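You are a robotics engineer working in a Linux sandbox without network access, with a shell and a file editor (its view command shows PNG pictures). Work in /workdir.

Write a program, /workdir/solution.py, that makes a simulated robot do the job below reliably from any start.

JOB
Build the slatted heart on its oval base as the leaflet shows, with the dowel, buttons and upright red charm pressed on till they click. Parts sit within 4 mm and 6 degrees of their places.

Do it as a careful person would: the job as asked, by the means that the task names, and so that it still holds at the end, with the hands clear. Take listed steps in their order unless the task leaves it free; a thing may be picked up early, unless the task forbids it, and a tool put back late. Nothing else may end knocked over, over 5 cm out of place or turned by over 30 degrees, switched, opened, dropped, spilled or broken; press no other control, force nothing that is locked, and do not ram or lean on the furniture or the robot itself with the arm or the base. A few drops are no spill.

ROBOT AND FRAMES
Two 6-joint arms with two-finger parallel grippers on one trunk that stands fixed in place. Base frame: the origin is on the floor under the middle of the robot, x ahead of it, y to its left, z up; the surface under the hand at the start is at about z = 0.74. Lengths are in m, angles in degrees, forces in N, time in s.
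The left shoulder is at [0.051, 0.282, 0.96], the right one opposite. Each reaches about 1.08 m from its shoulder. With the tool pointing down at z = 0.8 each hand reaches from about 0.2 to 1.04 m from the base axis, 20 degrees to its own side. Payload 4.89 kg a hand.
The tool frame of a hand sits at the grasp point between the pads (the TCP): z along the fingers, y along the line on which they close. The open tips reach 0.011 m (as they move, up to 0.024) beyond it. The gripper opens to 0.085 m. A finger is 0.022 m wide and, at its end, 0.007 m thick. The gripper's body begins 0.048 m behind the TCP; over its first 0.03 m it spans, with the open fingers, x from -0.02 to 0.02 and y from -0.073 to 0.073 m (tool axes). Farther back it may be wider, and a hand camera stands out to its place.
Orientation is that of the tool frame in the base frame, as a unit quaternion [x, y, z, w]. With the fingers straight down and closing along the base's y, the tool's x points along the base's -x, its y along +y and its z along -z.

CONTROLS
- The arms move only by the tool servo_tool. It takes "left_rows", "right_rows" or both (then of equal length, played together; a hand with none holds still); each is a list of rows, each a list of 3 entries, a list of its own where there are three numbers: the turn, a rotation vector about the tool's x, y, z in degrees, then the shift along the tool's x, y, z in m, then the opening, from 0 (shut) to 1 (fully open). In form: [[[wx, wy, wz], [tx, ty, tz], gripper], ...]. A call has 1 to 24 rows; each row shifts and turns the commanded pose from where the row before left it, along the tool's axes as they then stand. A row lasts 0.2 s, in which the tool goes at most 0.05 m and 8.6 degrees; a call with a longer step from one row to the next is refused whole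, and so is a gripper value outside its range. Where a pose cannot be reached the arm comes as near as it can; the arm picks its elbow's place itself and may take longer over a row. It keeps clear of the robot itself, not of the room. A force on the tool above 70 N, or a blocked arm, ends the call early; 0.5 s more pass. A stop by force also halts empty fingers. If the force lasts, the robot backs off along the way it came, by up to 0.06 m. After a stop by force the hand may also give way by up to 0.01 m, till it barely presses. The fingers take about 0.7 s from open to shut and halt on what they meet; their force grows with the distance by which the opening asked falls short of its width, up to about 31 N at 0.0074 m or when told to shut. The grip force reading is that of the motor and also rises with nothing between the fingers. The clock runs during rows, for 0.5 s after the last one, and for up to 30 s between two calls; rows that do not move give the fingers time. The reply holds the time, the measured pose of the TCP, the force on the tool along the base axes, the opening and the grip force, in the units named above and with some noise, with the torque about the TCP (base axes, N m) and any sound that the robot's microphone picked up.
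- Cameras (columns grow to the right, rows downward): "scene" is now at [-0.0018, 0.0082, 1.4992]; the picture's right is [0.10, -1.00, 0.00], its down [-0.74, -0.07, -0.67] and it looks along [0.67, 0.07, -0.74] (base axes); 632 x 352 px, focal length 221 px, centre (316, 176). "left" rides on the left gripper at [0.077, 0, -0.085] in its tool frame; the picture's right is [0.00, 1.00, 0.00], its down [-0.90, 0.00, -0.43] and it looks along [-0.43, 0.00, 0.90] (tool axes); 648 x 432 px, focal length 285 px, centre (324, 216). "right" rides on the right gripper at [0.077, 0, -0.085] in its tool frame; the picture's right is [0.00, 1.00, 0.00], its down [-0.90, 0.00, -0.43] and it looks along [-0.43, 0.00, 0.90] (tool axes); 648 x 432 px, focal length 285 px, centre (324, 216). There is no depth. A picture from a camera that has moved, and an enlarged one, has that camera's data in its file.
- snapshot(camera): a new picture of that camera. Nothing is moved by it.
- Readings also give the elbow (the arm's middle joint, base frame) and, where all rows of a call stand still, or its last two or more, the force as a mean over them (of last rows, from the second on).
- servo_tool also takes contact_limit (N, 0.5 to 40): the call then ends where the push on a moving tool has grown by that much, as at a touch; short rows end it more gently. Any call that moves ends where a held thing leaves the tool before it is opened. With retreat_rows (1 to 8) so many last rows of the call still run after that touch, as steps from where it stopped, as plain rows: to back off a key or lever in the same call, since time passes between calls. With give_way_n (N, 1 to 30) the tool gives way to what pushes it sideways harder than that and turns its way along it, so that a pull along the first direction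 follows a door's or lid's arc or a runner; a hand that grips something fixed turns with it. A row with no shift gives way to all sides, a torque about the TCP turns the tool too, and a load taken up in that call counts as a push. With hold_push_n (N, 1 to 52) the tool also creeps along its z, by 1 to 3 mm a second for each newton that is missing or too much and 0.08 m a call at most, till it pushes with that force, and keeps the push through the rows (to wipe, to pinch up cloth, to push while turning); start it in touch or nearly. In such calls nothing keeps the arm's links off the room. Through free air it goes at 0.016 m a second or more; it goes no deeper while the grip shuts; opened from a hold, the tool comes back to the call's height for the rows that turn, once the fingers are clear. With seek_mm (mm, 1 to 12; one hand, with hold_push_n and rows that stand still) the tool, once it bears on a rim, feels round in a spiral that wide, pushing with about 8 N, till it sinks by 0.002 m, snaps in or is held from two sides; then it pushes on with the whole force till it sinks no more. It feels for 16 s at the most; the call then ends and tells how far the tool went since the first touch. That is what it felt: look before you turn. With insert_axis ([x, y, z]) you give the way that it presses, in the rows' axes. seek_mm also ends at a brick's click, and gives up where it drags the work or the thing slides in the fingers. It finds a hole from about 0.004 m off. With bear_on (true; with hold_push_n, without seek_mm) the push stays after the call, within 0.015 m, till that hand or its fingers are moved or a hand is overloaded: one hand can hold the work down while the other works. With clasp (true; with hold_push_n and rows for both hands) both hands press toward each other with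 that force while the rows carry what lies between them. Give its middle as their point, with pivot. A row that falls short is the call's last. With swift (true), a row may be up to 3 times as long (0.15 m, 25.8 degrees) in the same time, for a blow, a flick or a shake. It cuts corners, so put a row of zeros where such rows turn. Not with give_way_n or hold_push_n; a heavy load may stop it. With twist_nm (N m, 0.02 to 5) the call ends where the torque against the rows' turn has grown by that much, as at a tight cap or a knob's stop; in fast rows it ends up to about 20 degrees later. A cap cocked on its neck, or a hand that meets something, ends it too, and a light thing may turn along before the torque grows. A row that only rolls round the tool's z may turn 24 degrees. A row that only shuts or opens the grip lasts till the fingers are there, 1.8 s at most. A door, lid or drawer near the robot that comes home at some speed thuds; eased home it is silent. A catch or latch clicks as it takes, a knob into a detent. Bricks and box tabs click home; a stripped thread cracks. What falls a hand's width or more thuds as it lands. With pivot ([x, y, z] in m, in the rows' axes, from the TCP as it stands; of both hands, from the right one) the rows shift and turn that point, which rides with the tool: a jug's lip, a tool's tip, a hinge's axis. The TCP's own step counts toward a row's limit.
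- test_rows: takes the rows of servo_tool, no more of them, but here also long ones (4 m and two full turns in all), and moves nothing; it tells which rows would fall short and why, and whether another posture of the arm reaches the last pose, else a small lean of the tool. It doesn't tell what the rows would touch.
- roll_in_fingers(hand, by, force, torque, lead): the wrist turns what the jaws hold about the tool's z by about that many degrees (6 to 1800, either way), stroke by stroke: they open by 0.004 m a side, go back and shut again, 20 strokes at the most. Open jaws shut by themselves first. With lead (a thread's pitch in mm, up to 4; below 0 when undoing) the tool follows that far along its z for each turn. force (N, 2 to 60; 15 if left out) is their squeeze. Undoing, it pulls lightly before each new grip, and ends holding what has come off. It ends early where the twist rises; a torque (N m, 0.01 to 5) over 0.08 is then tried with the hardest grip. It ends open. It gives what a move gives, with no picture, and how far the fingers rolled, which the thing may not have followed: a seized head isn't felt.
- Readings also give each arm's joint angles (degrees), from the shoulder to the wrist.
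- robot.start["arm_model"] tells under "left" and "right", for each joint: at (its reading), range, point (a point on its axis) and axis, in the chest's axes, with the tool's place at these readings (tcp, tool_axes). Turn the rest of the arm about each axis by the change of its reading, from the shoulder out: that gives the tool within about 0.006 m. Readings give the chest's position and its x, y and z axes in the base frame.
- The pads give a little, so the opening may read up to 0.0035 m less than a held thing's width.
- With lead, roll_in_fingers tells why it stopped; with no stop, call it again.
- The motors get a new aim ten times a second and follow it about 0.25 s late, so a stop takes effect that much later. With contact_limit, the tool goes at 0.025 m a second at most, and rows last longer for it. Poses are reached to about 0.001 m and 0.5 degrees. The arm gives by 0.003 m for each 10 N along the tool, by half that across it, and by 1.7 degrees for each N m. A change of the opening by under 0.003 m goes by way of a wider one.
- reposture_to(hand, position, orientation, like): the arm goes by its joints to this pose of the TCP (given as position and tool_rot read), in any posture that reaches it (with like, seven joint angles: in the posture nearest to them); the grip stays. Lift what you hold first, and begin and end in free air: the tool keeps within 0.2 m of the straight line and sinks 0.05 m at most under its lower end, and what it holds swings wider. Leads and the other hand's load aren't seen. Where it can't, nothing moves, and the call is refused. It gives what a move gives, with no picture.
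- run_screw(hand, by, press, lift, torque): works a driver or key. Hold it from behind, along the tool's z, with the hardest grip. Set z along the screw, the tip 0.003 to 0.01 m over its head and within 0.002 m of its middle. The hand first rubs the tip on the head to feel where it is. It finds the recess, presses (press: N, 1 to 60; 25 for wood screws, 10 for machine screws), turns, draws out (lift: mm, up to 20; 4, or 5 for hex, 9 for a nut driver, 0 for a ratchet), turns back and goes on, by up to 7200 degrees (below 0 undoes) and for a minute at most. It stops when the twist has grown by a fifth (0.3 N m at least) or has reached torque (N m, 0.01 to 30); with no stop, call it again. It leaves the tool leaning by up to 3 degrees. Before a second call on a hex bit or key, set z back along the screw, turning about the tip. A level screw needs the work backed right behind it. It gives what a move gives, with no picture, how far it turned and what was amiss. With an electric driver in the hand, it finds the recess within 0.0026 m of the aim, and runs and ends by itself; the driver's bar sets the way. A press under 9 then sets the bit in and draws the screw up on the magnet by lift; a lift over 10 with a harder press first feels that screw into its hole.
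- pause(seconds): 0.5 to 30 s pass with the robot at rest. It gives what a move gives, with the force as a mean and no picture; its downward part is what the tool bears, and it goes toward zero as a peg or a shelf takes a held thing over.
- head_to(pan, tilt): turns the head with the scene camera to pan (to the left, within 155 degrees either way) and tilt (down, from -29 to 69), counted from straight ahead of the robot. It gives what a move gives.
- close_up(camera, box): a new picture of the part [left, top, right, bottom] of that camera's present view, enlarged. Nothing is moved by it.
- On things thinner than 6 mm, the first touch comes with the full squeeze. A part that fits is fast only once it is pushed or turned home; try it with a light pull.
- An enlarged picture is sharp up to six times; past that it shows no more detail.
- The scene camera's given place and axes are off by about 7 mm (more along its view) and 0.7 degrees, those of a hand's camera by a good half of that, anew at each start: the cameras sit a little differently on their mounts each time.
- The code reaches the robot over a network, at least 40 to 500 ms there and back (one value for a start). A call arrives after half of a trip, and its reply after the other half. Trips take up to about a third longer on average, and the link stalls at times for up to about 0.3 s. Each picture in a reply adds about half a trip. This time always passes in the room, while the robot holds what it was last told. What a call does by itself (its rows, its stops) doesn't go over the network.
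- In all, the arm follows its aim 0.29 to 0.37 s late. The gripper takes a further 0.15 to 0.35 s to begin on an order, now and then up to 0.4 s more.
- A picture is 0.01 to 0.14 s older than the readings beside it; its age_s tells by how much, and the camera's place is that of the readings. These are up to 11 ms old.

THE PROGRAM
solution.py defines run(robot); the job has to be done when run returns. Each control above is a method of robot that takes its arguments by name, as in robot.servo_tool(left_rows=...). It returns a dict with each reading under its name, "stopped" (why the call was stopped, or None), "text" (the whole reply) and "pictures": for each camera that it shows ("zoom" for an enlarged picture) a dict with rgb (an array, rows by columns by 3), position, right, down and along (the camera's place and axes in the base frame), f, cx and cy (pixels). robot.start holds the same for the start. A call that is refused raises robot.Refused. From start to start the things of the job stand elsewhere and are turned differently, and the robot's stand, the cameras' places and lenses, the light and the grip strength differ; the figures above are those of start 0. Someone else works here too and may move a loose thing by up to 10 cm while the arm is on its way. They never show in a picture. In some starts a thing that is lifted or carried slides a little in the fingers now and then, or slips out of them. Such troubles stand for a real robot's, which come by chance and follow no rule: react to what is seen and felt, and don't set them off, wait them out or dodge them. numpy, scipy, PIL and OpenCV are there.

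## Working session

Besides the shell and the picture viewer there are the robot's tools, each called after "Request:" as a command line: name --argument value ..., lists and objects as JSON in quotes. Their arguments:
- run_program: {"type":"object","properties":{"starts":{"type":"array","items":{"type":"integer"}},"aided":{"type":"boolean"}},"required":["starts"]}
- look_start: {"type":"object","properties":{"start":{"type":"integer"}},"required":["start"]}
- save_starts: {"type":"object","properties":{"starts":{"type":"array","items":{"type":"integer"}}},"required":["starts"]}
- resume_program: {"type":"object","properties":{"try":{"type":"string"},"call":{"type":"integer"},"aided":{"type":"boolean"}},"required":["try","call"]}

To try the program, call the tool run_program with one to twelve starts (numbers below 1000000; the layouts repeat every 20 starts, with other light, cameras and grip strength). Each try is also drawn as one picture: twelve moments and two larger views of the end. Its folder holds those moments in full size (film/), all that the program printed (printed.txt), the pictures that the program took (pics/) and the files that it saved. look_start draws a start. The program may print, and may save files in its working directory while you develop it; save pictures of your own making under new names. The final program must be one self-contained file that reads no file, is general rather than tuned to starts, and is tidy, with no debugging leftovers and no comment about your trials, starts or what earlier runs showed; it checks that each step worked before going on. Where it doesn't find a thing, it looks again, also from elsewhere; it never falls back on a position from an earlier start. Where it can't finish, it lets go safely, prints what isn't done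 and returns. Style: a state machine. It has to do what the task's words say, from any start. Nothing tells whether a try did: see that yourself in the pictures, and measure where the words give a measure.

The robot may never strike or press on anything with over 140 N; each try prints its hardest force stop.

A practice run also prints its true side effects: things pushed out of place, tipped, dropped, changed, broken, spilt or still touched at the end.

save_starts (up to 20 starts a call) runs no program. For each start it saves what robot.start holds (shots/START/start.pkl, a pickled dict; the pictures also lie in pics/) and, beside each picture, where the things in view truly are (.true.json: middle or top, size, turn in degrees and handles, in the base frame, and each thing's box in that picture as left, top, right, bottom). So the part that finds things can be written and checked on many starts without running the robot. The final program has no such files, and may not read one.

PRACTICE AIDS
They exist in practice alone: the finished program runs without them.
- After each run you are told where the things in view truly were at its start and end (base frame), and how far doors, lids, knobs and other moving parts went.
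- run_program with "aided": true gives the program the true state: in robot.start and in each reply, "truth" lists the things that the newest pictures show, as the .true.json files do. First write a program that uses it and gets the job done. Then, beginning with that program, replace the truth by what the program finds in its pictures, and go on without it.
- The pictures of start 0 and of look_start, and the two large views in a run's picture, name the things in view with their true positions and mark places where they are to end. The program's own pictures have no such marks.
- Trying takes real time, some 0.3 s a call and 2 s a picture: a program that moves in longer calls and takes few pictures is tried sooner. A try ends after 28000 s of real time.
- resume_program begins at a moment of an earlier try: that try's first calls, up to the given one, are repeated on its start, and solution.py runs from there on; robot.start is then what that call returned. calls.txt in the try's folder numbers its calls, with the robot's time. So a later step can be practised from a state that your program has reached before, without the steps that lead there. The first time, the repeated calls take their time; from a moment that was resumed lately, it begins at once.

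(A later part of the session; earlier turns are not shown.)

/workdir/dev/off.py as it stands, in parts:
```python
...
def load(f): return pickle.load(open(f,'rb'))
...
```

```bash
cd /workdir && ls && ls dev dev/src && wc -l dev/src/* && cat dev/src/10_geometry.py dev/src/20_body.py
```

```text
dev
pics
runs
shots
solution.py
start0
tmp_sheet.py
dev:
ba1.py
ba2.py
build.sh
cal_ba.pkl
d1.py
e1.py
e10.py
e2.py
e3.py
e4.py
e5.py
e6.py
e7.py
e8.py
e9.py
fing1.py
fing2.py
help.py
kin.py
lib0.py
lib1.py
meas1.py
meas2.py
meas3.py
mont.py
off.py
show.py
src
truth_table.py
vlib.py

dev/src:
10_geometry.py
20_body.py
25_shapes.py
30_vision.py
40_arm.py
  117 dev/src/10_geometry.py
  210 dev/src/20_body.py
   92 dev/src/25_shapes.py
  191 dev/src/30_vision.py
  151 dev/src/40_arm.py
  761 total
"""Builds the slatted heart in the leaflet's order, as a state machine.

Lengths are in millimetres and angles in degrees; poses are 4 x 4 matrices.
"""
import itertools
from dataclasses import dataclass, field

import cv2
import numpy as np
from scipy.spatial.distance import cdist
from scipy.spatial.transform import Rotation

TABLE = 740.0
X, Y, Z = np.eye(3)


class Trouble(Exception):
    """A step did not work out; the state machine decides what follows."""


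# ------------------------------------------------------------------ geometry

def shift(*offset):
    pose = np.eye(4)
    pose[:3, 3] = np.hstack(offset)
    return pose


def turn(axis, degrees):
    pose = np.eye(4)
    pose[:3, :3] = Rotation.from_rotvec(np.radians(degrees) * axis).as_matrix()
    return pose


def nudge(step):
    """The pose for a shift followed by a rotation vector, six numbers."""
    return shift(step[:3]) @ turn(np.asarray(step[3:]), 1.0)


def difference(start, end):
    """The six numbers that nudge the first pose into the second."""
    relative = inverse(start) @ end
    return np.r_[relative[:3, 3], Rotation.from_matrix(relative[:3, :3]).as_rotvec(degrees=True)]


def inverse(pose):
    return np.linalg.inv(pose)


def apply(pose, points):
    return np.asarray(points, float) @ pose[:3, :3].T + pose[:3, 3]


def place(pose):
    return pose[:3, 3]


def heading(pose):
    return np.degrees(np.arctan2(pose[1, 0], pose[0, 0]))


def length(vectors):
    return np.linalg.norm(vectors, axis=-1)


def unit(vectors):
    return vectors / np.maximum(length(vectors), 1e-9)[..., None]


def wrap(angle, period=360.0):
    return (angle + period / 2) % period - period / 2


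def flat(x, y, z, yaw=0.0):
    return shift(x, y, z) @ turn(Z, yaw)


def downward(point, side, tilt):
    """A tool pose that points down, its camera toward the side and raised by the tilt."""
    return shift(point) @ turn(Z, side) @ turn(Y, -tilt) @ turn(X, 180)


def straight(start, end, step=45.0, swing=8.0):
    """Poses on the straight way between two poses, without the first."""
    way = difference(start, end)
    count = int(max(1, np.ceil(length(way[:3]) / step), np.ceil(length(way[3:]) / swing)))
    return [start @ nudge(way * k / count) for k in range(1, count + 1)]


@dataclass
class Box:
    """An obstacle: a box of these half sizes, grown all round by the rounding."""
    pose: np.ndarray
    half: tuple
    rounding: float = 0.0

    def moved(self, pose):
        return Box(pose @ self.pose, self.half, self.rounding)

    def distance(self, points):
        outside = np.abs((points - place(self.pose)) @ self.pose[:3, :3]) - self.half
        return length(np.maximum(outside, 0)) + np.minimum(outside.max(-1), 0) - self.rounding

    def balls(self):
        """Balls (x, y, z, radius) along the box's edges."""
        ticks = [np.linspace(-h, h, 1 + int(np.ceil(h / 9))) for h in self.half]
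        grid = np.array(list(itertools.product(*ticks)))
        on_edge = (np.abs(grid) > np.array(self.half) - 0.01).sum(1) >= 2
        return np.c_[apply(self.pose, grid[on_edge]), np.full(on_edge.sum(), self.rounding)]


def box(x, y, z, rounding=0.0):
    """A box from the ranges that it spans."""
    spans = np.array([x, y, z], float)
    return Box(shift(spans.mean(1)), tuple(np.ptp(spans, axis=1) / 2 - rounding), rounding)


# ------------------------------------------------- the arms' reach and bulk

HANDS = ("left", "right")
MIRROR = {"left": np.array([1.0, -1.0, 1.0]), "right": np.ones(3)}
SHOULDER = np.array([60.0, -420.0, 960.0])
UPPER_ARM, FOREARM, SIDESTEP, WRIST, TOOL = 425.0, 392.0, 134.0, 100.0, 242.0
JOINT_LOW = np.array([-165.0, -90.0, 10.0, -62.0, -165.0, -171.0])
JOINT_HIGH = np.array([165.0, 108.0, 158.0, 269.0, 165.0, 171.0])
JOINT_COST = np.array([1.6, 1.6, 1.2, 0.9, 0.9, 0.6])
WRIST_STRAIGHT = 14.0
FULL_GAP = 85.0
STAND = [box((-200, 175), (-600, 600), (700, 800)), box((-80, 20), (-50, 50), (800, 1600), 45)]


def fingertip(gap):
    """How far the fingertips reach beyond the grasp point."""
    return np.interp(gap, [0, 17, 26, 34, 43, 51, 60, 68, 77, 85],
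                     [24.0, 24.3, 23.9, 23.2, 22.1, 20.7, 18.8, 16.7, 13.7, 10.5])


def joints_for(hand, poses, flipped=False):
    """Joint angles for tool poses; rows of NaN where the arm cannot take the pose."""
    poses = np.reshape(poses, (-1, 4, 4))
    x, z, tcp = (poses[:, :3, k] * MIRROR[hand] for k in (0, 2, 3))
    centre = tcp - TOOL * z - SHOULDER
    sign = -1.0 if flipped else 1.0
    with np.errstate(invalid="ignore"):
        pan = np.arctan2(centre[:, 1], centre[:, 0]) - np.arcsin(SIDESTEP / length(centre[:, :2]))
        out = np.c_[np.cos(pan), np.sin(pan), np.zeros(len(pan))]
        side = np.cross(Z, out)
        link = sign * unit(np.cross(z, side))
        wrist = centre - WRIST * link
        reach, rise = (wrist * out).sum(1), wrist[:, 2]
        elbow = np.arccos((reach ** 2 + rise ** 2 - UPPER_ARM ** 2 - FOREARM ** 2)
                          / (2 * UPPER_ARM * FOREARM))
        lift = np.arctan2(reach, rise) - np.arctan2(FOREARM * np.sin(elbow),
                                                    UPPER_ARM + FOREARM * np.cos(elbow))
        pitch = lift + elbow - np.arctan2(-link[:, 2], (link * out).sum(1))
        bend = sign * np.arccos(np.clip((z * side).sum(1), -1, 1))
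        roll = np.arctan2((np.cross(x, link) * z).sum(1), -(link * x).sum(1))
        joints = np.degrees(np.c_[pan, lift, elbow, pitch, bend, roll])
        joints[:, 3] = wrap(joints[:, 3] - 104) + 104
        usable = ((joints > JOINT_LOW) & (joints < JOINT_HIGH)).all(1)
        usable &= np.abs(joints[:, 4]) > WRIST_STRAIGHT + 3
    joints[~usable] = np.nan
    return joints


def forward(hand, joints):
    """Tool poses and the centres of the balls that stand for the arm's links."""
    pan, lift, elbow, pitch, bend, roll = np.radians(np.reshape(joints, (-1, 6))).T[..., None]
    out = np.cos(pan) * X + np.sin(pan) * Y
    side = np.cross(Z, out)
    upper = UPPER_ARM * (np.sin(lift) * out + np.cos(lift) * Z)
    lower = FOREARM * (np.sin(lift + elbow) * out + np.cos(lift + elbow) * Z)
    link = np.cos(lift + elbow - pitch) * out - np.sin(lift + elbow - pitch) * Z
    z = np.cos(bend) * side + np.sin(bend) * np.cross(side, link)
    x = -np.cos(roll) * link - np.sin(roll) * np.cross(z, link)
    wrist = SHOULDER + upper + lower + SIDESTEP * side
    centre = wrist + WRIST * link
    balls = [SHOULDER + 138 * side + k * upper for k in np.linspace(0, 1, 7)]
    balls += [SHOULDER + 7 * side + upper + k * lower for k in np.linspace(0, 1, 9)]
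    balls += [wrist - k * side for k in (150, 85, 42)]
    balls += [wrist + k * link for k in (-25, 15, 55)]
    balls += [centre + k * z for k in (-25, 10, 45, 80)]
    mirror = MIRROR[hand]
    poses = np.tile(np.eye(4), (len(pan), 1, 1))
    poses[:, :3, 0], poses[:, :3, 2] = x * mirror, z * mirror
    poses[:, :3, 1] = np.cross(z * mirror, x * mirror)
    poses[:, :3, 3] = (centre + TOOL * z) * mirror
    return poses, np.stack(balls, 1) * mirror


LINK_RADII = np.array([72] + [62] * 5 + [72] * 2 + [52] * 8 + [47] * 6 + [43] * 4, float)
UPPER_LINKS, FOREARM_LINKS = 7, 16


def finger_balls(gap):
    """Balls (x, y, z, radius) that stand for the two fingers, in the tool's frame."""
    tip, balls = fingertip(gap), []
    for side in (-1, 1):
        pad = gap / 2
        balls += [(x, side * (pad + 3.5), tip - z, 3.5)
                  for x in (-7.5, -2.5, 2.5, 7.5) for z in (3.5, 9, 15, 22, 32)]
        balls += [(x, side * (pad + y), tip, 0) for x in (-11, 11) for y in (0, 7)]
        balls += [(x, side * (pad + 7), tip - z, 6) for x in (-3, 3) for z in (12, 19, 27)]
    return np.array(balls)


def hand_balls(gap):
    """Balls that stand for the finger links, the gripper's body and the camera."""
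    balls = [(0, y, -68, 20) for y in (-24, 0, 24)] + [(0, 0, -102, 39), (0, 0, -130, 41)]
    balls += [(82, y, -96, 17) for y in (-4, 4)] + [(56, 0, -111, 12)]
    balls += [(-42, 0, z, 15) for z in (-84, -104)]
    for side in (-1, 1):
        root = np.array([0, side * (gap / 2 + 10), fingertip(gap) - 41])
        knee = np.array([0, side * (gap / 2 + 26), fingertip(gap) - 52])
        elbow = np.array([0, side * (55 + gap / 12), -68 - gap / 6])
        ways = ((root, (0, side * 13, -62), 9, 10), (knee, elbow, 4, 11), (root, knee, 4, 10),
                (elbow, (0, side * 30, -88), 4, 13))
        for start, end, wide, radius in ways:
            for point in np.linspace(start, end, 3):
                balls += [(x, point[1], point[2], radius) for x in (-wide, wide)]
    return np.array(balls, float)


def carried(poses, balls):
    return np.einsum("nij,kj->nki", poses[:, :3, :3], balls[:, :3]) + poses[:, None, :3, 3]


def room_around(points, radii, boxes):
    """For each set of balls, the least distance to any of the boxes."""
    room = np.full(len(points), 500.0)
    middle = points.mean(1)
    extent = (length(points - middle[:, None]) + radii).max(1)
    for obstacle in boxes:
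        near = obstacle.distance(middle) - extent < np.minimum(room, 40)
        if near.any():
            room[near] = np.minimum(room[near], (obstacle.distance(points[near]) - radii).min(1))
    return room


class Space:
    """The room that one arm has among the obstacles, with what it holds."""

    def __init__(self, hand, gap, boxes, other_arm, load=()):
        self.hand, self.boxes, self.other_arm = hand, boxes, other_arm
        self.fingers, self.body = finger_balls(gap), hand_balls(gap)
        self.load = np.vstack([np.zeros((0, 4))] + [piece.balls() for piece in load])

    def room(self, joints, fingers_meet=None):
        """Least clearance in each posture; the fingers count against the given boxes only."""
        poses, links = forward(self.hand, joints)
        body = carried(poses, self.body)
        small = np.vstack([self.fingers, self.load])
        tips = carried(poses, small)
        bulk = np.concatenate([links[:, UPPER_LINKS:], body], 1)
        radii = np.r_[LINK_RADII[UPPER_LINKS:], self.body[:, 3]]
        table = box((100, 2000), (-2000, 2000), (0, TABLE))
        rooms = [room_around(links[:, UPPER_LINKS:], LINK_RADII[UPPER_LINKS:] + 6,
                             self.boxes + STAND + [table]),
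                 room_around(links[:, :UPPER_LINKS], LINK_RADII[:UPPER_LINKS], STAND[1:]),
                 room_around(body, self.body[:, 3] + 3, self.boxes + STAND + [table]),
                 room_around(tips, small[:, 3],
                             self.boxes + STAND + [table] if fingers_meet is None else fingers_meet)]
        whole = np.concatenate([links[:, :UPPER_LINKS], bulk, tips[:, ::3]], 1)
        sizes = np.r_[LINK_RADII[:UPPER_LINKS], radii, small[::3, 3]]
        apart = cdist(whole.reshape(-1, 3), self.other_arm[:, :3]) - self.other_arm[:, 3]
        rooms.append((apart.min(1).reshape(len(poses), -1) - sizes).min(1))
        first = len(LINK_RADII)
        own = length(whole[:, first:, None] - links[:, None, :FOREARM_LINKS]) - LINK_RADII[:FOREARM_LINKS]
        rooms.append((own.min(2) - sizes[first:]).min(1))
        return np.min(rooms, 0)

    def between(self, start, end, step):
        count = int(np.ceil((np.abs(end - start) * JOINT_COST).max() / step)) + 1
        return np.linspace(start, end, max(count, 2))

    def route(self, start, goal, margin=14.0):
        """Postures that lead from start to goal by straight joint moves, or None."""
        ends = np.array([start, goal])
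        scant = np.minimum(self.room(ends) - 1, margin)

        def free(a, b):
            way = self.between(a, b, 1.6)
            away = np.abs((way[:, None] - ends) * JOINT_COST).max(2)
            wanted = np.minimum(margin, (scant + 0.8 * np.maximum(away - 2, 0)).min(1))
            return all((self.room(way[k::4]) >= wanted[k::4]).all() for k in range(min(4, len(way))))

        if free(start, goal):
            return [start, goal]
        rises = [[self.raised(end, rise) for end in ends] for rise in (50, 110, 180, 260)]
        for above_start, above_goal in rises:
            for via in ([above_start], [above_goal], [above_start, above_goal]):
                path = [start] + via + [goal]
                if not np.isnan(via).any() and all(map(free, path, path[1:])):
                    return path
        return self.search(start, goal, free)

    def raised(self, joints, rise):
        pose = shift(-0.3 * rise, 0, rise) @ forward(self.hand, joints)[0][0]
        return joints_for(self.hand, pose, joints[4] < 0)[0]

    @staticmethod
    def search(start, goal, free):
        """Grows a tree from either end till the two meet, then cuts the corners."""
        dice = np.random.default_rng(1)
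        low = np.maximum(np.minimum(start, goal) - 40, JOINT_LOW)
        high = np.minimum(np.maximum(start, goal) + 40, JOINT_HIGH)
        trees = [[start]], [[goal]]
        for attempt in range(400):
            grown, other = trees[attempt % 2], trees[1 - attempt % 2]
            aim = dice.uniform(low, high)
            branch = min(grown, key=lambda path: length((path[-1] - aim) * JOINT_COST))
            step = aim - branch[-1]
            tip = branch[-1] + step * min(1, dice.uniform(8, 45) / length(step * JOINT_COST))
            if abs(tip[4]) < WRIST_STRAIGHT + 3 or not free(branch[-1], tip):
                continue
            grown.append(branch + [tip])
            nearest = min(other, key=lambda path: length((path[-1] - tip) * JOINT_COST))
            if free(tip, nearest[-1]):
                path = (grown[-1] + nearest[::-1])[::1 - 2 * (attempt % 2)]
                short = [0]
                while short[-1] < len(path) - 1:
                    ahead = range(len(path) - 1, short[-1] + 1, -1)
                    short.append(next((k for k in ahead if free(path[short[-1]], path[k])), short[-1] + 1))
                return [path[k] for k in short]
        return None
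```

```bash
cd /workdir && cat dev/src/25_shapes.py dev/src/30_vision.py
```

```text
# ------------------------------------------------ shapes, as a camera sees them

def circle(radius, x=0.0, y=0.0, start=0.0, end=360.0, count=32):
    angles = np.radians(np.linspace(start, end, count, endpoint=end - start != 360))
    return np.c_[x + radius * np.cos(angles), y + radius * np.sin(angles)]


def rectangle(x, y):
    return np.array([(x[0], y[0]), (x[1], y[0]), (x[1], y[1]), (x[0], y[1])], float)


def mirrored(right_half):
    right_half = np.array(right_half, float)
    return np.vstack([right_half, right_half[right_half[:, 0] > 0][::-1] * (-1, 1)])


def at_height(outline, z):
    return np.c_[outline, np.full(len(outline), float(z))]


def sides_of(ring):
    return np.stack([ring, np.roll(ring, -1, 0)], 1)


class Prism:
    """An outline with holes, drawn out along z."""

    def __init__(self, outline, bottom, top, holes=()):
        self.lower = [at_height(ring, bottom) for ring in (outline, *holes)]
        self.upper = [at_height(ring, top) for ring in (outline, *holes)]
        low, high = (np.vstack([sides_of(ring) for ring in rings]) for rings in (self.lower, self.upper))
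        self.walls = np.concatenate([low, high[:, ::-1]], 1)
        self.edges = np.vstack([low, high, np.stack([low[:, 0], high[:, 0]], 1)])
        self.points = np.vstack([self.lower[0], self.upper[0]])

    def draw(self, canvas, project, value):
        """Paints the shape and returns the edges that may lie on its outline."""
        for rings in (self.lower, self.upper):
            cv2.fillPoly(canvas, [project(ring) for ring in rings], value, shift=3)
        for wall in project(self.walls):
            cv2.fillConvexPoly(canvas, wall, value, shift=3)
        return self.edges


class Lump:
    """The convex hull of some points."""

    def __init__(self, points):
        self.points = np.array(points, float)

    def draw(self, canvas, project, value):
        pixels = project(self.points)
        hull = cv2.convexHull(pixels, returnPoints=False)[:, 0]
        cv2.fillConvexPoly(canvas, pixels[hull], value, shift=3)
        return sides_of(self.points[hull])


class Wire:
    """Edges that always show."""

    def __init__(self, edges):
        self.edges = np.array(edges, float)
        self.points = self.edges.reshape(-1, 3)

    def draw(self, canvas, project, value):
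        return self.edges


def turned(profile, x=0.0, y=0.0, count=40):
    """A convex shape of revolution from its (radius, height) profile."""
    return Lump(np.vstack([at_height(circle(radius, x, y, count=count), z) for radius, z in profile]))


def block(x, y, z):
    return Lump(list(itertools.product(x, y, z)))


@dataclass
class Layer:
    """Shapes of one colour. Later layers of a list hide earlier ones."""
    shapes: list
    pose: np.ndarray = field(default_factory=lambda: np.eye(4))
    counts: bool = True

    def moved(self, pose, counts=True):
        return Layer(self.shapes, pose @ self.pose, self.counts and counts)


def points_of(layers):
    return np.vstack([apply(layer.pose, shape.points) for layer in layers for shape in layer.shapes])


# ------------------------------------------------------------------ pictures

def window_around(camera, lens, points, border):
    """The part [left, top, right, bottom] of a camera's picture that shows the points."""
    size = np.array(lens["rgb"].shape[1::-1])
    seen = apply(inverse(camera), np.reshape(points, (-1, 3)))
    depth = np.maximum(seen[:, 2:], 40)
    pixels = (lens["cx"], lens["cy"]) + lens["f"] * seen[:, :2] / depth
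    low = np.clip((pixels - lens["f"] * border / depth).min(0), 0, size)
    high = np.clip((pixels + lens["f"] * border / depth).max(0), 0, size)
    half = size / 2 * np.clip(((high - low) / size).max(), 1 / 6, 1)
    middle = np.clip((low + high) / 2, half, size - half)
    return [int(round(edge)) for edge in (*(middle - half), *(middle + half))]


class View:
    """A picture with the pose of the tool whose camera took it."""

    def __init__(self, picture, tool, mount, gap):
        self.rgb = np.asarray(picture["rgb"], np.float32)
        self.size = np.array(self.rgb.shape[1::-1])
        self.f, self.centre = picture["f"], np.array([picture["cx"], picture["cy"]]) - 0.5
        self.tool, self.camera, self.gap = tool, tool @ mount, gap

    def depth(self, points):
        return (points - place(self.camera)) @ self.camera[:3, 2]

    def project(self, points):
        seen = (points - place(self.camera)) @ self.camera[:3, :3]
        return self.centre + self.f * seen[..., :2] / np.maximum(seen[..., 2:], 10)

    def on_level(self, pixels, height):
        """Where the pixels' rays meet a level plane."""
        slopes = (np.asarray(pixels, float) - self.centre) / self.f
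        rays = np.concatenate([slopes, np.ones_like(slopes[..., :1])], -1) @ self.camera[:3, :3].T
        return place(self.camera) + rays * (height - self.camera[2, 3]) / rays[..., 2:]


def draw(view, layers, pose):
    """A map of which layer shows where, at twice the picture's size, and each layer's edges."""
    canvas = np.zeros(2 * view.size[::-1], np.uint8)
    edges = []
    for number, layer in enumerate(layers, 1):
        def project(points, world=pose @ layer.pose):
            return np.clip(16 * view.project(apply(world, points)) + 4, -3e5, 3e5).round().astype(np.int32)
        found = np.vstack([shape.draw(canvas, project, number) for shape in layer.shapes])
        edges.append(apply(layer.pose, found))
    return canvas, edges


def draw_balls(view, balls, canvas):
    scale = len(canvas) / view.size[1]
    for pixel, depth, radius in zip(view.project(balls[:, :3]), view.depth(balls[:, :3]), balls[:, 3]):
        if depth > radius + 10 and np.abs(pixel).max() < 5000:
            centre = tuple(int(v) for v in pixel * scale)
            cv2.circle(canvas, centre, int(scale * view.f * radius / depth), 255, -1)
    return canvas


def gripper_cover(view):
    """Where the camera's own gripper hides the scene, at twice the picture's size."""
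    tip, shapes = fingertip(view.gap), []
    for side in (-1, 1):
        pad = side * (view.gap / 2 + np.array([-0.6, 7.7, 14.0]))
        shapes += [block((-11.6, 11.6), pad[:2], (tip - 39, tip + 0.6)),
                   block((-9, 9), pad[1:], (tip - 42, tip - 2.5))]
    canvas = draw(view, [Layer(shapes)], view.tool)[0] * np.uint8(255)
    balls = hand_balls(view.gap)
    balls = balls[balls[:, 0] < 30] + (0, 0, 0, 1.5)
    return draw_balls(view, np.c_[apply(view.tool, balls[:, :3]), balls[:, 3]], canvas)


def pick_out(image, pixels):
    """The image's values at these places."""
    where = np.ascontiguousarray(pixels, np.float32).reshape(len(pixels), -1, 2)
    values = cv2.remap(image, where, None, cv2.INTER_LINEAR, borderMode=cv2.BORDER_REPLICATE)
    return values.reshape(np.shape(pixels)[:-1] + image.shape[2:])


def outline_samples(view, layers, pose, cover):
    """Points of the model on outlines that show in the picture, with their normals there."""
    canvas, edges = draw(view, layers, pose)
    if cover is not None:
        canvas = np.maximum(canvas, cover)
    points, normals = [np.zeros((0, 3))], [np.zeros((0, 2))]
    for number, (layer, ends) in enumerate(zip(layers, edges), 1):
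        ends = ends[(view.depth(apply(pose, ends)) > 30).all(1)]
        if not layer.counts or not len(ends):
            continue
        along = np.diff(view.project(apply(pose, ends)), axis=1)[:, 0]
        marks = np.r_[0, np.cumsum(length(along))]
        steps = np.arange(1.5, marks[-1], 3.0)
        edge = np.searchsorted(marks, steps) - 1
        share = (steps - marks[edge]) / (marks[edge + 1] - marks[edge])
        point = ends[edge, 0] + share[:, None] * (ends[edge, 1] - ends[edge, 0])
        normal = unit(along[edge])[:, ::-1] * (1, -1)
        pixel = view.project(apply(pose, point))
        inside = ((pixel > 3) & (pixel < view.size - 4)).all(1)
        point, normal, pixel = point[inside], normal[inside], pixel[inside]
        near, far = (canvas[tuple((2 * pixel + 1 + side * normal).astype(int).T[::-1])] for side in (-2, 2))
        shows = (np.maximum(near, far) == number) & (near != far)
        if isinstance(layer.shapes[0], Wire):
            shows = np.maximum(near, far) < number
        points.append(point[shows])
        normals.append((normal * np.where(far > near, -1, 1)[:, None])[shows])
    return np.vstack(points), np.vstack(normals)


def best_offset(view, pixels, normals, radius):
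    """The shift in the picture that lays the outline best on edges."""
    step = max(1.0, radius / 14)
    blurred = cv2.GaussianBlur(view.rgb, (0, 0), step)
    thin = max(1, len(pixels) // 200)
    ticks = np.arange(-radius, radius + 0.1, step)
    offsets = np.array(list(itertools.product(ticks, ticks)))
    spots = pixels[::thin, None] + offsets
    across = step * normals[::thin, None]
    contrast = length(pick_out(blurred, spots + across) - pick_out(blurred, spots - across))
    worth = np.sqrt(np.minimum(contrast, 60)).mean(0)
    return offsets[np.argmax(worth * (1 - 0.1 * (length(offsets) / radius) ** 2))]


def nearest_edges(image, pixels, normals, radius):
    """How far along each normal the likeliest edge lies, and its contrast."""
    ticks = np.arange(-np.ceil(radius) - 2, np.ceil(radius) + 3)
    spots = pixels[:, None] + ticks[:, None] * normals[:, None]
    sideways = 1.5 * normals[:, None, ::-1] * (1, -1)
    profile = sum(pick_out(image, spots + k * sideways) for k in (-1, 0, 1)) / 3
    slope = length(profile[:, 2:] - profile[:, :-2])
    before, peak, after = slope[:, :-2], slope[:, 1:-1], slope[:, 2:]
    worth = np.sqrt(peak) * ((peak >= before) & (peak > after)) * np.exp(-0.7 * (ticks[2:-2] / radius) ** 2)
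    best = np.arange(len(pixels)), worth.argmax(1)
    fine = (after - before)[best] / np.maximum(2 * (2 * peak - before - after)[best], 1e-6)
    found = worth[best] > 0
    return ticks[2:-2][best[1]] + np.where(found, fine, 0), peak[best] * found


@dataclass
class Fit:
    pose: np.ndarray
    support: float
    doubt: np.ndarray


def fit(sights, guess, spread, search=0.0, reach=1.5):
    """Moves a model till its outlines lie on the edges in some pictures.

    Each sight is (view, layers, cover). The spread says how far the pose may be from the
    guess, along and about the model's own axes. The result's support is the share of the
    outline that lies on edges, its doubt the remaining uncertainty along the same axes.
    """
    images = [cv2.GaussianBlur(view.rgb, (0, 0), 0.9) for view, _, _ in sights]
    stiffness = np.diag(1 / np.maximum(np.asarray(spread, float), 1e-3) ** 2)
    pose, result = guess, Fit(guess, 0.0, np.asarray(spread, float))
    rounds = [None] * (search > 0) + [reach, reach, reach / 2, reach / 2, 0.45, 0.3, 0.3]
    for radius in rounds:
        rows, misses, contrasts, limits = [], [], [], []
        for (view, layers, cover), image in zip(sights, images):
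            points, normals = outline_samples(view, layers, pose, cover)
            if len(points) < 12:
                continue
            world = apply(pose, points)
            pixels, scale = view.project(world), view.f / view.depth(world)
            limit = max(2.0, (radius or search) * np.median(scale))
            if radius is None:
                miss = normals @ best_offset(view, pixels, normals, limit)
                contrast, limit = np.full(len(miss), 20.0), 1000.0
            else:
                miss, contrast = nearest_edges(image, pixels, normals, limit)
            outward = np.c_[normals, -(normals * (pixels - view.centre)).sum(1) / view.f] * scale[:, None]
            outward = outward @ view.camera[:3, :3].T @ pose[:3, :3]
            rows.append(np.c_[outward, np.radians(np.cross(points, outward))])
            misses.append(miss)
            contrasts.append(contrast)
            limits.append(np.full(len(miss), limit))
        if not rows:
            return Fit(guess, 0.0, result.doubt)
        rows = np.vstack(rows)
        miss, contrast, limit = map(np.concatenate, (misses, contrasts, limits))
        step = np.zeros(6)
        for tolerance in (1.0, 0.6, 0.4, 0.3):
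            weight = np.clip((contrast - 2) / 12, 0, 1) / (1 + ((miss - rows @ step) / (tolerance * limit)) ** 2) ** 2
            weight *= 0.5 / np.minimum(limit / 2, 4)
            normal_matrix = rows.T @ (rows * weight[:, None]) + stiffness
            step = np.linalg.solve(normal_matrix, rows.T @ (weight * miss) - stiffness @ difference(guess, pose))
        pose = pose @ nudge(step)
        on_edge = (contrast > 4) & (np.abs(miss - rows @ step) < 0.6 * limit)
        result = Fit(pose, float(on_edge.mean()), np.sqrt(np.diag(np.linalg.inv(normal_matrix))))
    return result
```

```bash
cd /workdir && cat dev/src/40_arm.py dev/help.py dev/off.py dev/build.sh dev/d1.py dev/fing2.py
```

```text
# ----------------------------------------------------------- moving an arm

NOMINAL_MOUNT = shift(77, 0, -85) @ turn(Y, -25.47) @ turn(Z, 90)


class Arm:
    """One arm with its gripper and camera. It remembers the pose that it was last told."""

    def __init__(self, link, hand):
        self.link, self.hand = link, hand
        self.aim = self.pose
        self.opening = min(self.gap, FULL_GAP)
        self.mount = NOMINAL_MOUNT
        self.camera_offsets = []
        self.held, self.hold = None, None

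    def reading(self, name):
        return self.link.last[f"{self.hand}_{name}"]

    @property
    def pose(self):
        pose = shift(1000 * np.array(self.reading("position")))
        pose[:3, :3] = Rotation.from_quat(self.reading("tool_rot")).as_matrix()
        return pose

    @property
    def joints(self):
        return np.delete(self.reading("joint angles"), 2)

    @property
    def gap(self):
        return 1000 * self.reading("finger_gap")

    @property
    def force(self):
        return np.array(self.link.last.get(f"{self.hand}_mean force") or self.reading("wrist_force"))

    def balls(self, joints=None):
        """The whole arm as balls (x, y, z, radius) in the base frame."""
        poses, links = forward(self.hand, self.joints if joints is None else joints)
        tool = np.vstack([hand_balls(self.gap), finger_balls(self.gap)[::3]])
        return np.c_[np.vstack([links[0], carried(poses, tool)[0]]), np.r_[LINK_RADII, tool[:, 3]]]

    def follow(self, poses, still=0, **options):
        """Plays the poses as rows; returns why the robot stopped early, or None."""
        poses = list(poses)
        poses += [poses[-1] if poses else self.aim] * still
        for first in range(0, len(poses), 24):
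            rows = []
            for pose in poses[first:first + 24]:
                step = difference(self.aim, pose)
                rows.append([step[3:].round(5).tolist(), (step[:3] / 1000).round(7).tolist(),
                             float(self.opening / FULL_GAP)])
                self.aim = pose
            reply = self.link.call("servo_tool", **{f"{self.hand}_rows": rows}, **options)
            astray = difference(self.aim, self.pose)
            if reply["stopped"] or "hold_push_n" in options or length(astray[:3]) > 15:
                self.aim = self.pose
            if reply["stopped"]:
                return reply["stopped"]
        return None

    def slide(self, goal, step=45.0, still=0, **options):
        return self.follow(straight(self.aim, goal, step), still, **options)

    def lift(self, rise, step=30.0):
        return self.slide(shift(0, 0, rise) @ self.aim, step)

    def set_gap(self, gap):
        self.opening = float(np.clip(gap, 0, FULL_GAP))
        self.follow([], still=1)

    def settle(self, goal, within=0.4, free=None):
        """Corrects the pose by the readings; the direction named free does not count."""
        for _ in range(4):
            miss = place(goal) - place(self.pose)
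            if free is not None:
                miss -= free * (miss @ free)
            if length(miss) < within and length(difference(self.pose, goal)[3:]) < 0.5:
                break
            self.aim = self.pose
            self.slide(goal, still=1)
        self.aim = self.pose

    def travel(self, path, pace=1.0):
        """Goes through the postures; returns why the robot stopped early, or None."""
        joints = np.vstack([np.linspace(a, b, 2 + int(np.abs(b - a).max() * 2))
                            for a, b in zip(path, path[1:])])
        poses = forward(self.hand, joints)[0]
        bent = np.abs(joints[:, 4]) > WRIST_STRAIGHT
        bent[[0, -1]] = True
        rows, last = [], 0
        for k in np.flatnonzero(bent)[1:]:
            if not bent[k - 1]:
                stopped = self.follow(rows) or self.swing_wrist(poses[k], joints[k])
                if stopped:
                    return stopped
                rows, last = [], k
                continue
            step = difference(poses[last], poses[k])
            share = max(length(step[:3]) / 36, length(step[3:]) / 6.5,
                        np.abs(joints[k] - joints[last]).max() / 9)
            if share > pace or k == len(joints) - 1 or not bent[k + 1]:
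                rows += straight(rows[-1] if rows else self.aim, poses[k], 48, 8.4)
                last = k
        return self.follow(rows, still=1)

    def swing_wrist(self, pose, joints):
        """Takes the wrist through its straight position, which rows cannot do."""
        reply = self.link.call(
            "reposture_to", hand=self.hand, position=(place(pose) / 1000).tolist(),
            orientation=Rotation.from_matrix(pose[:3, :3]).as_quat().tolist(),
            like=np.insert(joints, 2, 0).tolist())
        self.aim = self.pose if reply["stopped"] else pose
        return reply["stopped"]

    def view(self, points=None, border=0.0):
        """A picture from the hand's camera, enlarged to the points if there are any."""
        if points is None:
            picture = self.link.picture("snapshot", self.hand, camera=self.hand)
        else:
            window = window_around(self.pose @ self.mount, self.link.lens[self.hand], points, border)
            picture = self.link.picture("close_up", "zoom", camera=self.hand, box=window)
        camera = shift(1000 * np.array(picture["position"]))
        axes = np.array([picture["right"], picture["down"], picture["along"]]).T
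        camera[:3, :3] = Rotation.from_matrix(axes).as_matrix()
        tool = camera @ inverse(NOMINAL_MOUNT)
        self.camera_offsets.append(place(self.pose) - place(tool))
        tool = shift(np.median(self.camera_offsets, 0)) @ tool
        return View(picture, tool, self.mount, self.gap)


class Link:
    """The connection to the robot: its newest readings and the clicks that it has heard."""

    def __init__(self, robot):
        self.robot, self.last, self.clicks = robot, robot.start, 0
        self.lens = {hand: robot.start["pictures"][hand] for hand in HANDS}

    def call(self, control, **arguments):
        try:
            self.last = getattr(self.robot, control)(**arguments)
        except self.robot.Refused as refusal:
            raise Trouble(f"{control} was refused: {refusal}") from refusal
        self.clicks += "snap" in str(self.last.get("heard", ""))
        return self.last

    def picture(self, control, name, **arguments):
        return getattr(self.robot, control)(**arguments)["pictures"][name]


# ---- dev helpers
import pickle,time as _time
np.set_printoptions(precision=2,suppress=True,linewidth=200)
def save(name,obj): pickle.dump(obj,open(name+'.pkl','wb'))
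def vdict(v): return dict(rgb=v.rgb.astype('uint8'),f=v.f,centre=v.centre,tool=v.tool,camera=v.camera,gap=v.gap)
class DevCell:
    def __init__(s,robot):
        s.robot=robot;s.link=Link(robot);s.arms={h:Arm(s.link,h) for h in HANDS};s.boxes=[]
    def other(s,a): return s.arms['left' if a.hand=='right' else 'right']
    def space(s,a,load=()): return Space(a.hand,max(a.gap,a.opening if a.held is None else 0),s.boxes,s.other(a).balls(),load)
    def go(s,a,pose,flipped=False,load=()):
        q=joints_for(a.hand,pose,flipped)[0]
        if np.isnan(q).any(): raise Trouble('no ik')
        sp=s.space(a,load);r=sp.room(q)[0]
        if r<0: raise Trouble(f'goal collides {r}')
        path=sp.route(a.joints,q)
        if path is None: raise Trouble('no route')
        st=a.travel(path)
        d=difference(pose,a.pose)
        if st or length(d[:3])>3: print('GO',a.hand,len(path),st,d[:3],a.joints-q)
    def truth(s):
        return {o['name']+str(i):o for i,o in enumerate(s.robot.snapshot(camera='scene').get('truth',[]))}
def cam_at(point,side,tilt,dist,ang=12):
    """tool pose whose camera sees the point at dist, ang degrees from the tool axis toward the fingers"""
    T=downward((0,0,0),side,tilt)
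    ray=np.array([-np.sin(np.radians(ang)),0,np.cos(np.radians(ang))])
    return shift(np.array(point)-apply(T,np.array([77,0,-85])+dist*ray))@T
import sys;sys.path.insert(0,'/workdir/dev')
from show import *
import glob as _g,time
exec(''.join(open(f).read() for f in sorted(_g.glob('/workdir/dev/src/*.py'))))
np.set_printoptions(precision=2,suppress=True,linewidth=200)
def mkview(d,mount=None):
    v=View(dict(rgb=d['rgb'],f=d['f'],cx=d['centre'][0]+.5,cy=d['centre'][1]+.5),d['tool'],NOMINAL_MOUNT if mount is None else mount,d['gap'])
    if mount is None: v.camera=d['camera']
    return v
def load(f): return pickle.load(open(f,'rb'))
def overlay(view,layers,pose,cover=None,gamma=.7,up=1):
    im=(255*(view.rgb/255)**gamma).astype('uint8')
    if up!=1: im=cv2.resize(im,None,fx=up,fy=up,interpolation=cv2.INTER_CUBIC)
    P,N=outline_samples(view,layers,pose,cover)
    if len(P):
        px=view.project(apply(pose,P));m,c=nearest_edges(cv2.GaussianBlur(view.rgb,(0,0),.9),px,N,3)
        for p,mm,cc in zip((px+.5)*up-.5,m,c):
            im[min(int(round(p[1])),im.shape[0]-1),min(int(round(p[0])),im.shape[1]-1)]=(0,255,0) if abs(mm)<1 and cc>4 else (255,0,255)
    return im
#!/bin/bash
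# build.sh [extra files...]  -> solution.py
cd /workdir
cat dev/src/*.py "$@" > solution.py
python3 -c "import ast;ast.parse(open('solution.py').read())"
def run(robot):
    c=DevCell(robot);out={'views':[],'fingers':[],'ba':[],'truth':[]}
    tr=robot.start['truth'];dow=[o for o in tr if 'dowel' in o['name']][0]['centre'];dx=dow[0]*1000
    base=np.array([o for o in tr if 'oval' in o['name']][0]['centre'])*1000
    for a in c.arms.values():
        p=place(a.pose);a.slide(downward((min(p[0],600),p[1],1180),180,0))
    c.boxes=[box((dx+90,dx+350),(-400,400),(740,1010)),box((dx-20,dx+20),(dow[1]*1000-20,dow[1]*1000+20),(740,950))]
    R=c.arms['right'];L=c.arms['left'];c.go(L,downward((400,560,1150),180,0))
    for h,y in(('right',-260),('left',200)):
        a=c.arms[h]
        for x,t in((370,0),(640,-8),(720,-22)):
            c.go(a,downward((x,y,1180 if x<700 else 1150),180,t));a.follow([],still=1)
            out['views'].append((h,vdict(a.view()),c.other(a).balls()))
        for g in(85,50,17):
            if g!=85: a.set_gap(g);a.follow([],still=2)
            pts=apply(a.pose,[(11,-50,-25),(11,50,-25),(11,0,26),(-19,0,-48)])
            out['fingers'].append((h,vdict(a.view(pts,8))))
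        a.opening=85
        if robot.start['left_position'][0] in BA:
            rng=np.random.default_rng(0);cand=[];sp=c.space(a)
            c.boxes[0]=box((dx+120,dx+350),(-400,400),(740,1010));sp=c.space(a)
            while len(cand)<16:
                P=np.array([dx+175,base[1]+rng.uniform(-60,60),850.]);tilt=rng.uniform(-85,-15);ray=np.array([-np.sin(.25),0,np.cos(.25)])
                T=turn(Z,rng.uniform(-55,55))@downward((0,0,0),180,tilt)@turn(Z,rng.uniform(-170,170))
                T=shift(P-apply(T,np.array([77,0,-85])+rng.uniform(210,300)*ray))@T
                q=joints_for(h,T)[0]
                if np.isnan(q).any() or sp.room(q)[0]<20 or (T[:3,:3]@ray)[0]<0.45: continue
                cand.append((q,T))
            while cand:
                cand.sort(key=lambda e:np.abs((e[0]-a.joints)*JOINT_COST).max());q,T=cand.pop(0)
                try: c.go(a,T)
                except Trouble as e: print(h,e);continue
                a.follow([],still=2);out['ba'].append((h,vdict(a.view())))
        c.go(a,downward((400,np.sign(y)*560,1150),180,0))
    out['truth']=tr;print('ok')
    save('data',out)
BA=[0.4937,0.5497]
exec(open('/workdir/dev/off.py').read())
from scipy.optimize import least_squares
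CAL=load('dev/cal_ba.pkl')
cams={}
for f in sorted(glob.glob('runs/01[345]_start*/data.pkl')):
    st=int(f.split('start')[1].split('/')[0]);D=load(f)
    for h,d in D['fingers']:
        d=dict(d);d['tool']=np.eye(4);cams.setdefault((st,h),[]).append(mkview(d,NOMINAL_MOUNT))
names='w e0 t85 t50 t17 ct cw a b L px pz pw vz lean'.split()
P0=np.array([11,0,10.5,20.9,24.3,2.0,10.4,1.6,6.8,37.5,-15,-47,14,-51,0.0])
SP=np.array([.3,.3,.5,.5,.5,2,.01,.5,.5,.5,5,5,2,3,.2])
def E(gap,P):
    w,e0,t85,t50,t17,ct,cw,a,b,L,px,pz,pw,vz,lean=P
    t=t85 if gap>80 else t50-(gap-50.2)*.19 if gap>40 else t17
    o=[]
    for s in(-1,1):
        def p(x,d,z): return (x,s*(gap/2+e0+d+lean*(z+18)/18),t+z)
        o+=[[p(-w,0,-35),p(-w,0,-6)],[p(-6,0,0),p(6,0,0)],[p(cw,1,-ct),p(cw,5.5,-ct)],
            [p(w,b,-34),p(w,b,-14)],[p(w,a,-34),p(w,a,-5)],[p(w,2.5,-L),p(w,5.5,-L)]]
        if gap>40: o+=[[(px,s*8,pz),(px,s*(pw-1),pz)],[(px,s*1,vz+(pz-vz)/7),(px,s*6,vz+(pz-vz)*6/7)]]
    return np.array(o,float)
v=cams[1,'left'][0];v.camera=NOMINAL_MOUNT@nudge(CAL[1,'left'])
for u in([270,83],[372,83],[470,55],[675,83]):
    px=v.size-1-np.array(u)/1.5*1944/1932;ray=v.camera[:3,:3]@np.r_[(px-v.centre)/v.f,1];print(u,[place(v.camera)+ray*(z-v.camera[2,3])/ray[2] for z in(-44,-48)])
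pickle.dump(0,open('/tmp/x','wb'))
```

```bash
cd /workdir && cat dev/show.py dev/fing1.py; ls runs runs/013_start0 runs/004_start0 start0/pics; python3 -c "
import pickle
print(pickle.load(open('dev/cal_ba.pkl','rb')))"
```

```text
import pickle,numpy as np,cv2,sys,glob
from PIL import Image,ImageDraw
def sheet(ims,cols,name='m',scale=1,gamma=1,labels=None,rot=False):
    out=[]
    for k,im in enumerate(ims):
        im=np.clip(np.asarray(im,float),0,255)
        if im.ndim==2: im=np.dstack([im]*3)
        im=(255*(im/255)**gamma).astype('uint8')
        if rot: im=im[::-1,::-1]
        im=Image.fromarray(np.ascontiguousarray(im))
        if scale!=1: im=im.resize((int(im.width*scale),int(im.height*scale)),Image.LANCZOS)
        ImageDraw.Draw(im).text((3,3),str(labels[k] if labels else k),fill=(255,255,0));out.append(im)
    w=max(i.width for i in out);h=max(i.height for i in out)
    W=Image.new('RGB',(w*cols,h*((len(out)+cols-1)//cols)))
    for k,i in enumerate(out):W.paste(i,((k%cols)*w,(k//cols)*h))
    W.save(f'/workdir/pics/{name}.png')
def lib():
    g={}
    exec(''.join(open(f).read() for f in sorted(glob.glob('/workdir/dev/src/*.py'))),g);return g
exec(open('/workdir/dev/off.py').read())
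CAL=load('dev/cal_ba.pkl')
def wires(gap,P):
    t=fingertip(gap);E=[]
    for s in(-1,1):
        y=lambda d:s*(gap/2+d)
        E+=[[(-11,y(0),t-36),(-11,y(0),t-5)],[(-7,y(0),t),(7,y(0),t)],[(10.4,y(1),t-.9),(10.4,y(6),t-.9)],
            [(11,y(7),t-34),(11,y(7),t-5)],[(11,y(2),t-34),(11,y(2),t-5)],[(11,y(2.5),t-37.5),(11,y(6.5),t-37.5)],
            [(-19,s*7,-48),(-19,s*13,-48)]]
    return [Layer([Wire(E)])]
ims=[]
for st,hand in((1,'left'),(13,'right')):
    D=load(f'runs/014_start{st}/data.pkl')
    for h,d in D['fingers']:
        if h!=hand: continue
        v=mkview(d,NOMINAL_MOUNT@nudge(CAL[st,h]));print(v.gap,v.f)
        ims.append(overlay(v,wires(v.gap,0),v.tool,up=1.5,gamma=.55))
sheet([ims[i] for i in(0,3,1,4,2,5)],2,rot=True)
runs:
002_start0
003_start0
004_start0
005_start0
006_start0
007_start0
008_start0
009_start0
010_start0
011_start0
012_start0
013_start0
014_start1
014_start13
014_start2
015_start10
015_start11
015_start12
015_start15
015_start16
015_start3
015_start4
015_start5
015_start6
015_start7
015_start8
015_start9

runs/004_start0:
L0.pkl
L1.pkl
L2.pkl
L3.pkl
Lall.pkl
base.pkl
base_s.pkl
basehole.pkl
bead.pkl
black.pkl
blue.pkl
button.pkl
button_s.pkl
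calls.txt
charm.pkl
charm_s.pkl
dowel_s.pkl
film
film.png
frame.pkl
frame_s.pkl
frame_s2.pkl
pics
printed.txt
purple.pkl
solution.py
white.pkl

runs/013_start0:
calls.txt
data.pkl
film
film.png
pics
printed.txt
solution.py

start0/pics:
000_left.json
000_left.png
000_right.json
000_right.png
000_scene.json
000_scene.png
{(1, 'left'): array([-0.25158821,  0.19987132, -5.99488673,  0.04447883, -0.50643449,
        0.2531814 ]), (1, 'right'): array([-3.92582983, -0.82109879,  0.06504464, -0.01012163, -0.29944493,
       -0.58221217]), (2, 'left'): array([-0.06877374, -3.38730851, -1.2262976 ,  0.10827572, -0.11804616,
        0.23086557]), (2, 'right'): array([-1.65712366,  0.58535026,  3.31572989, -0.26076703, -0.13499608,
       -0.34598111]), (13, 'left'): array([-4.21496204,  0.82083956, -0.97911073,  0.02043158, -0.21133928,
       -0.14652365]), (13, 'right'): array([ 1.02935002, -2.9142426 ,  3.35301076, -0.29168359,  0.81495761,
       -0.14221983]), (10, 'left'): array([-1.07399015, -1.0080233 , -6.69426796, -0.26291836, -0.30731274,
        0.27430432]), (10, 'right'): array([-1.72088209e+00, -4.98139986e-01, -1.43552640e+00,  1.12526260e-01,
        1.02800639e-01, -1.28195381e-03]), (15, 'left'): array([-2.6008648 ,  0.39104098,  4.46614421, -0.15783232,  0.14397568,
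        0.17971702]), (15, 'right'): array([-1.06736736,  0.53672164,  1.45586842,  0.22305784, -0.07732429,
       -0.22865376])}
```

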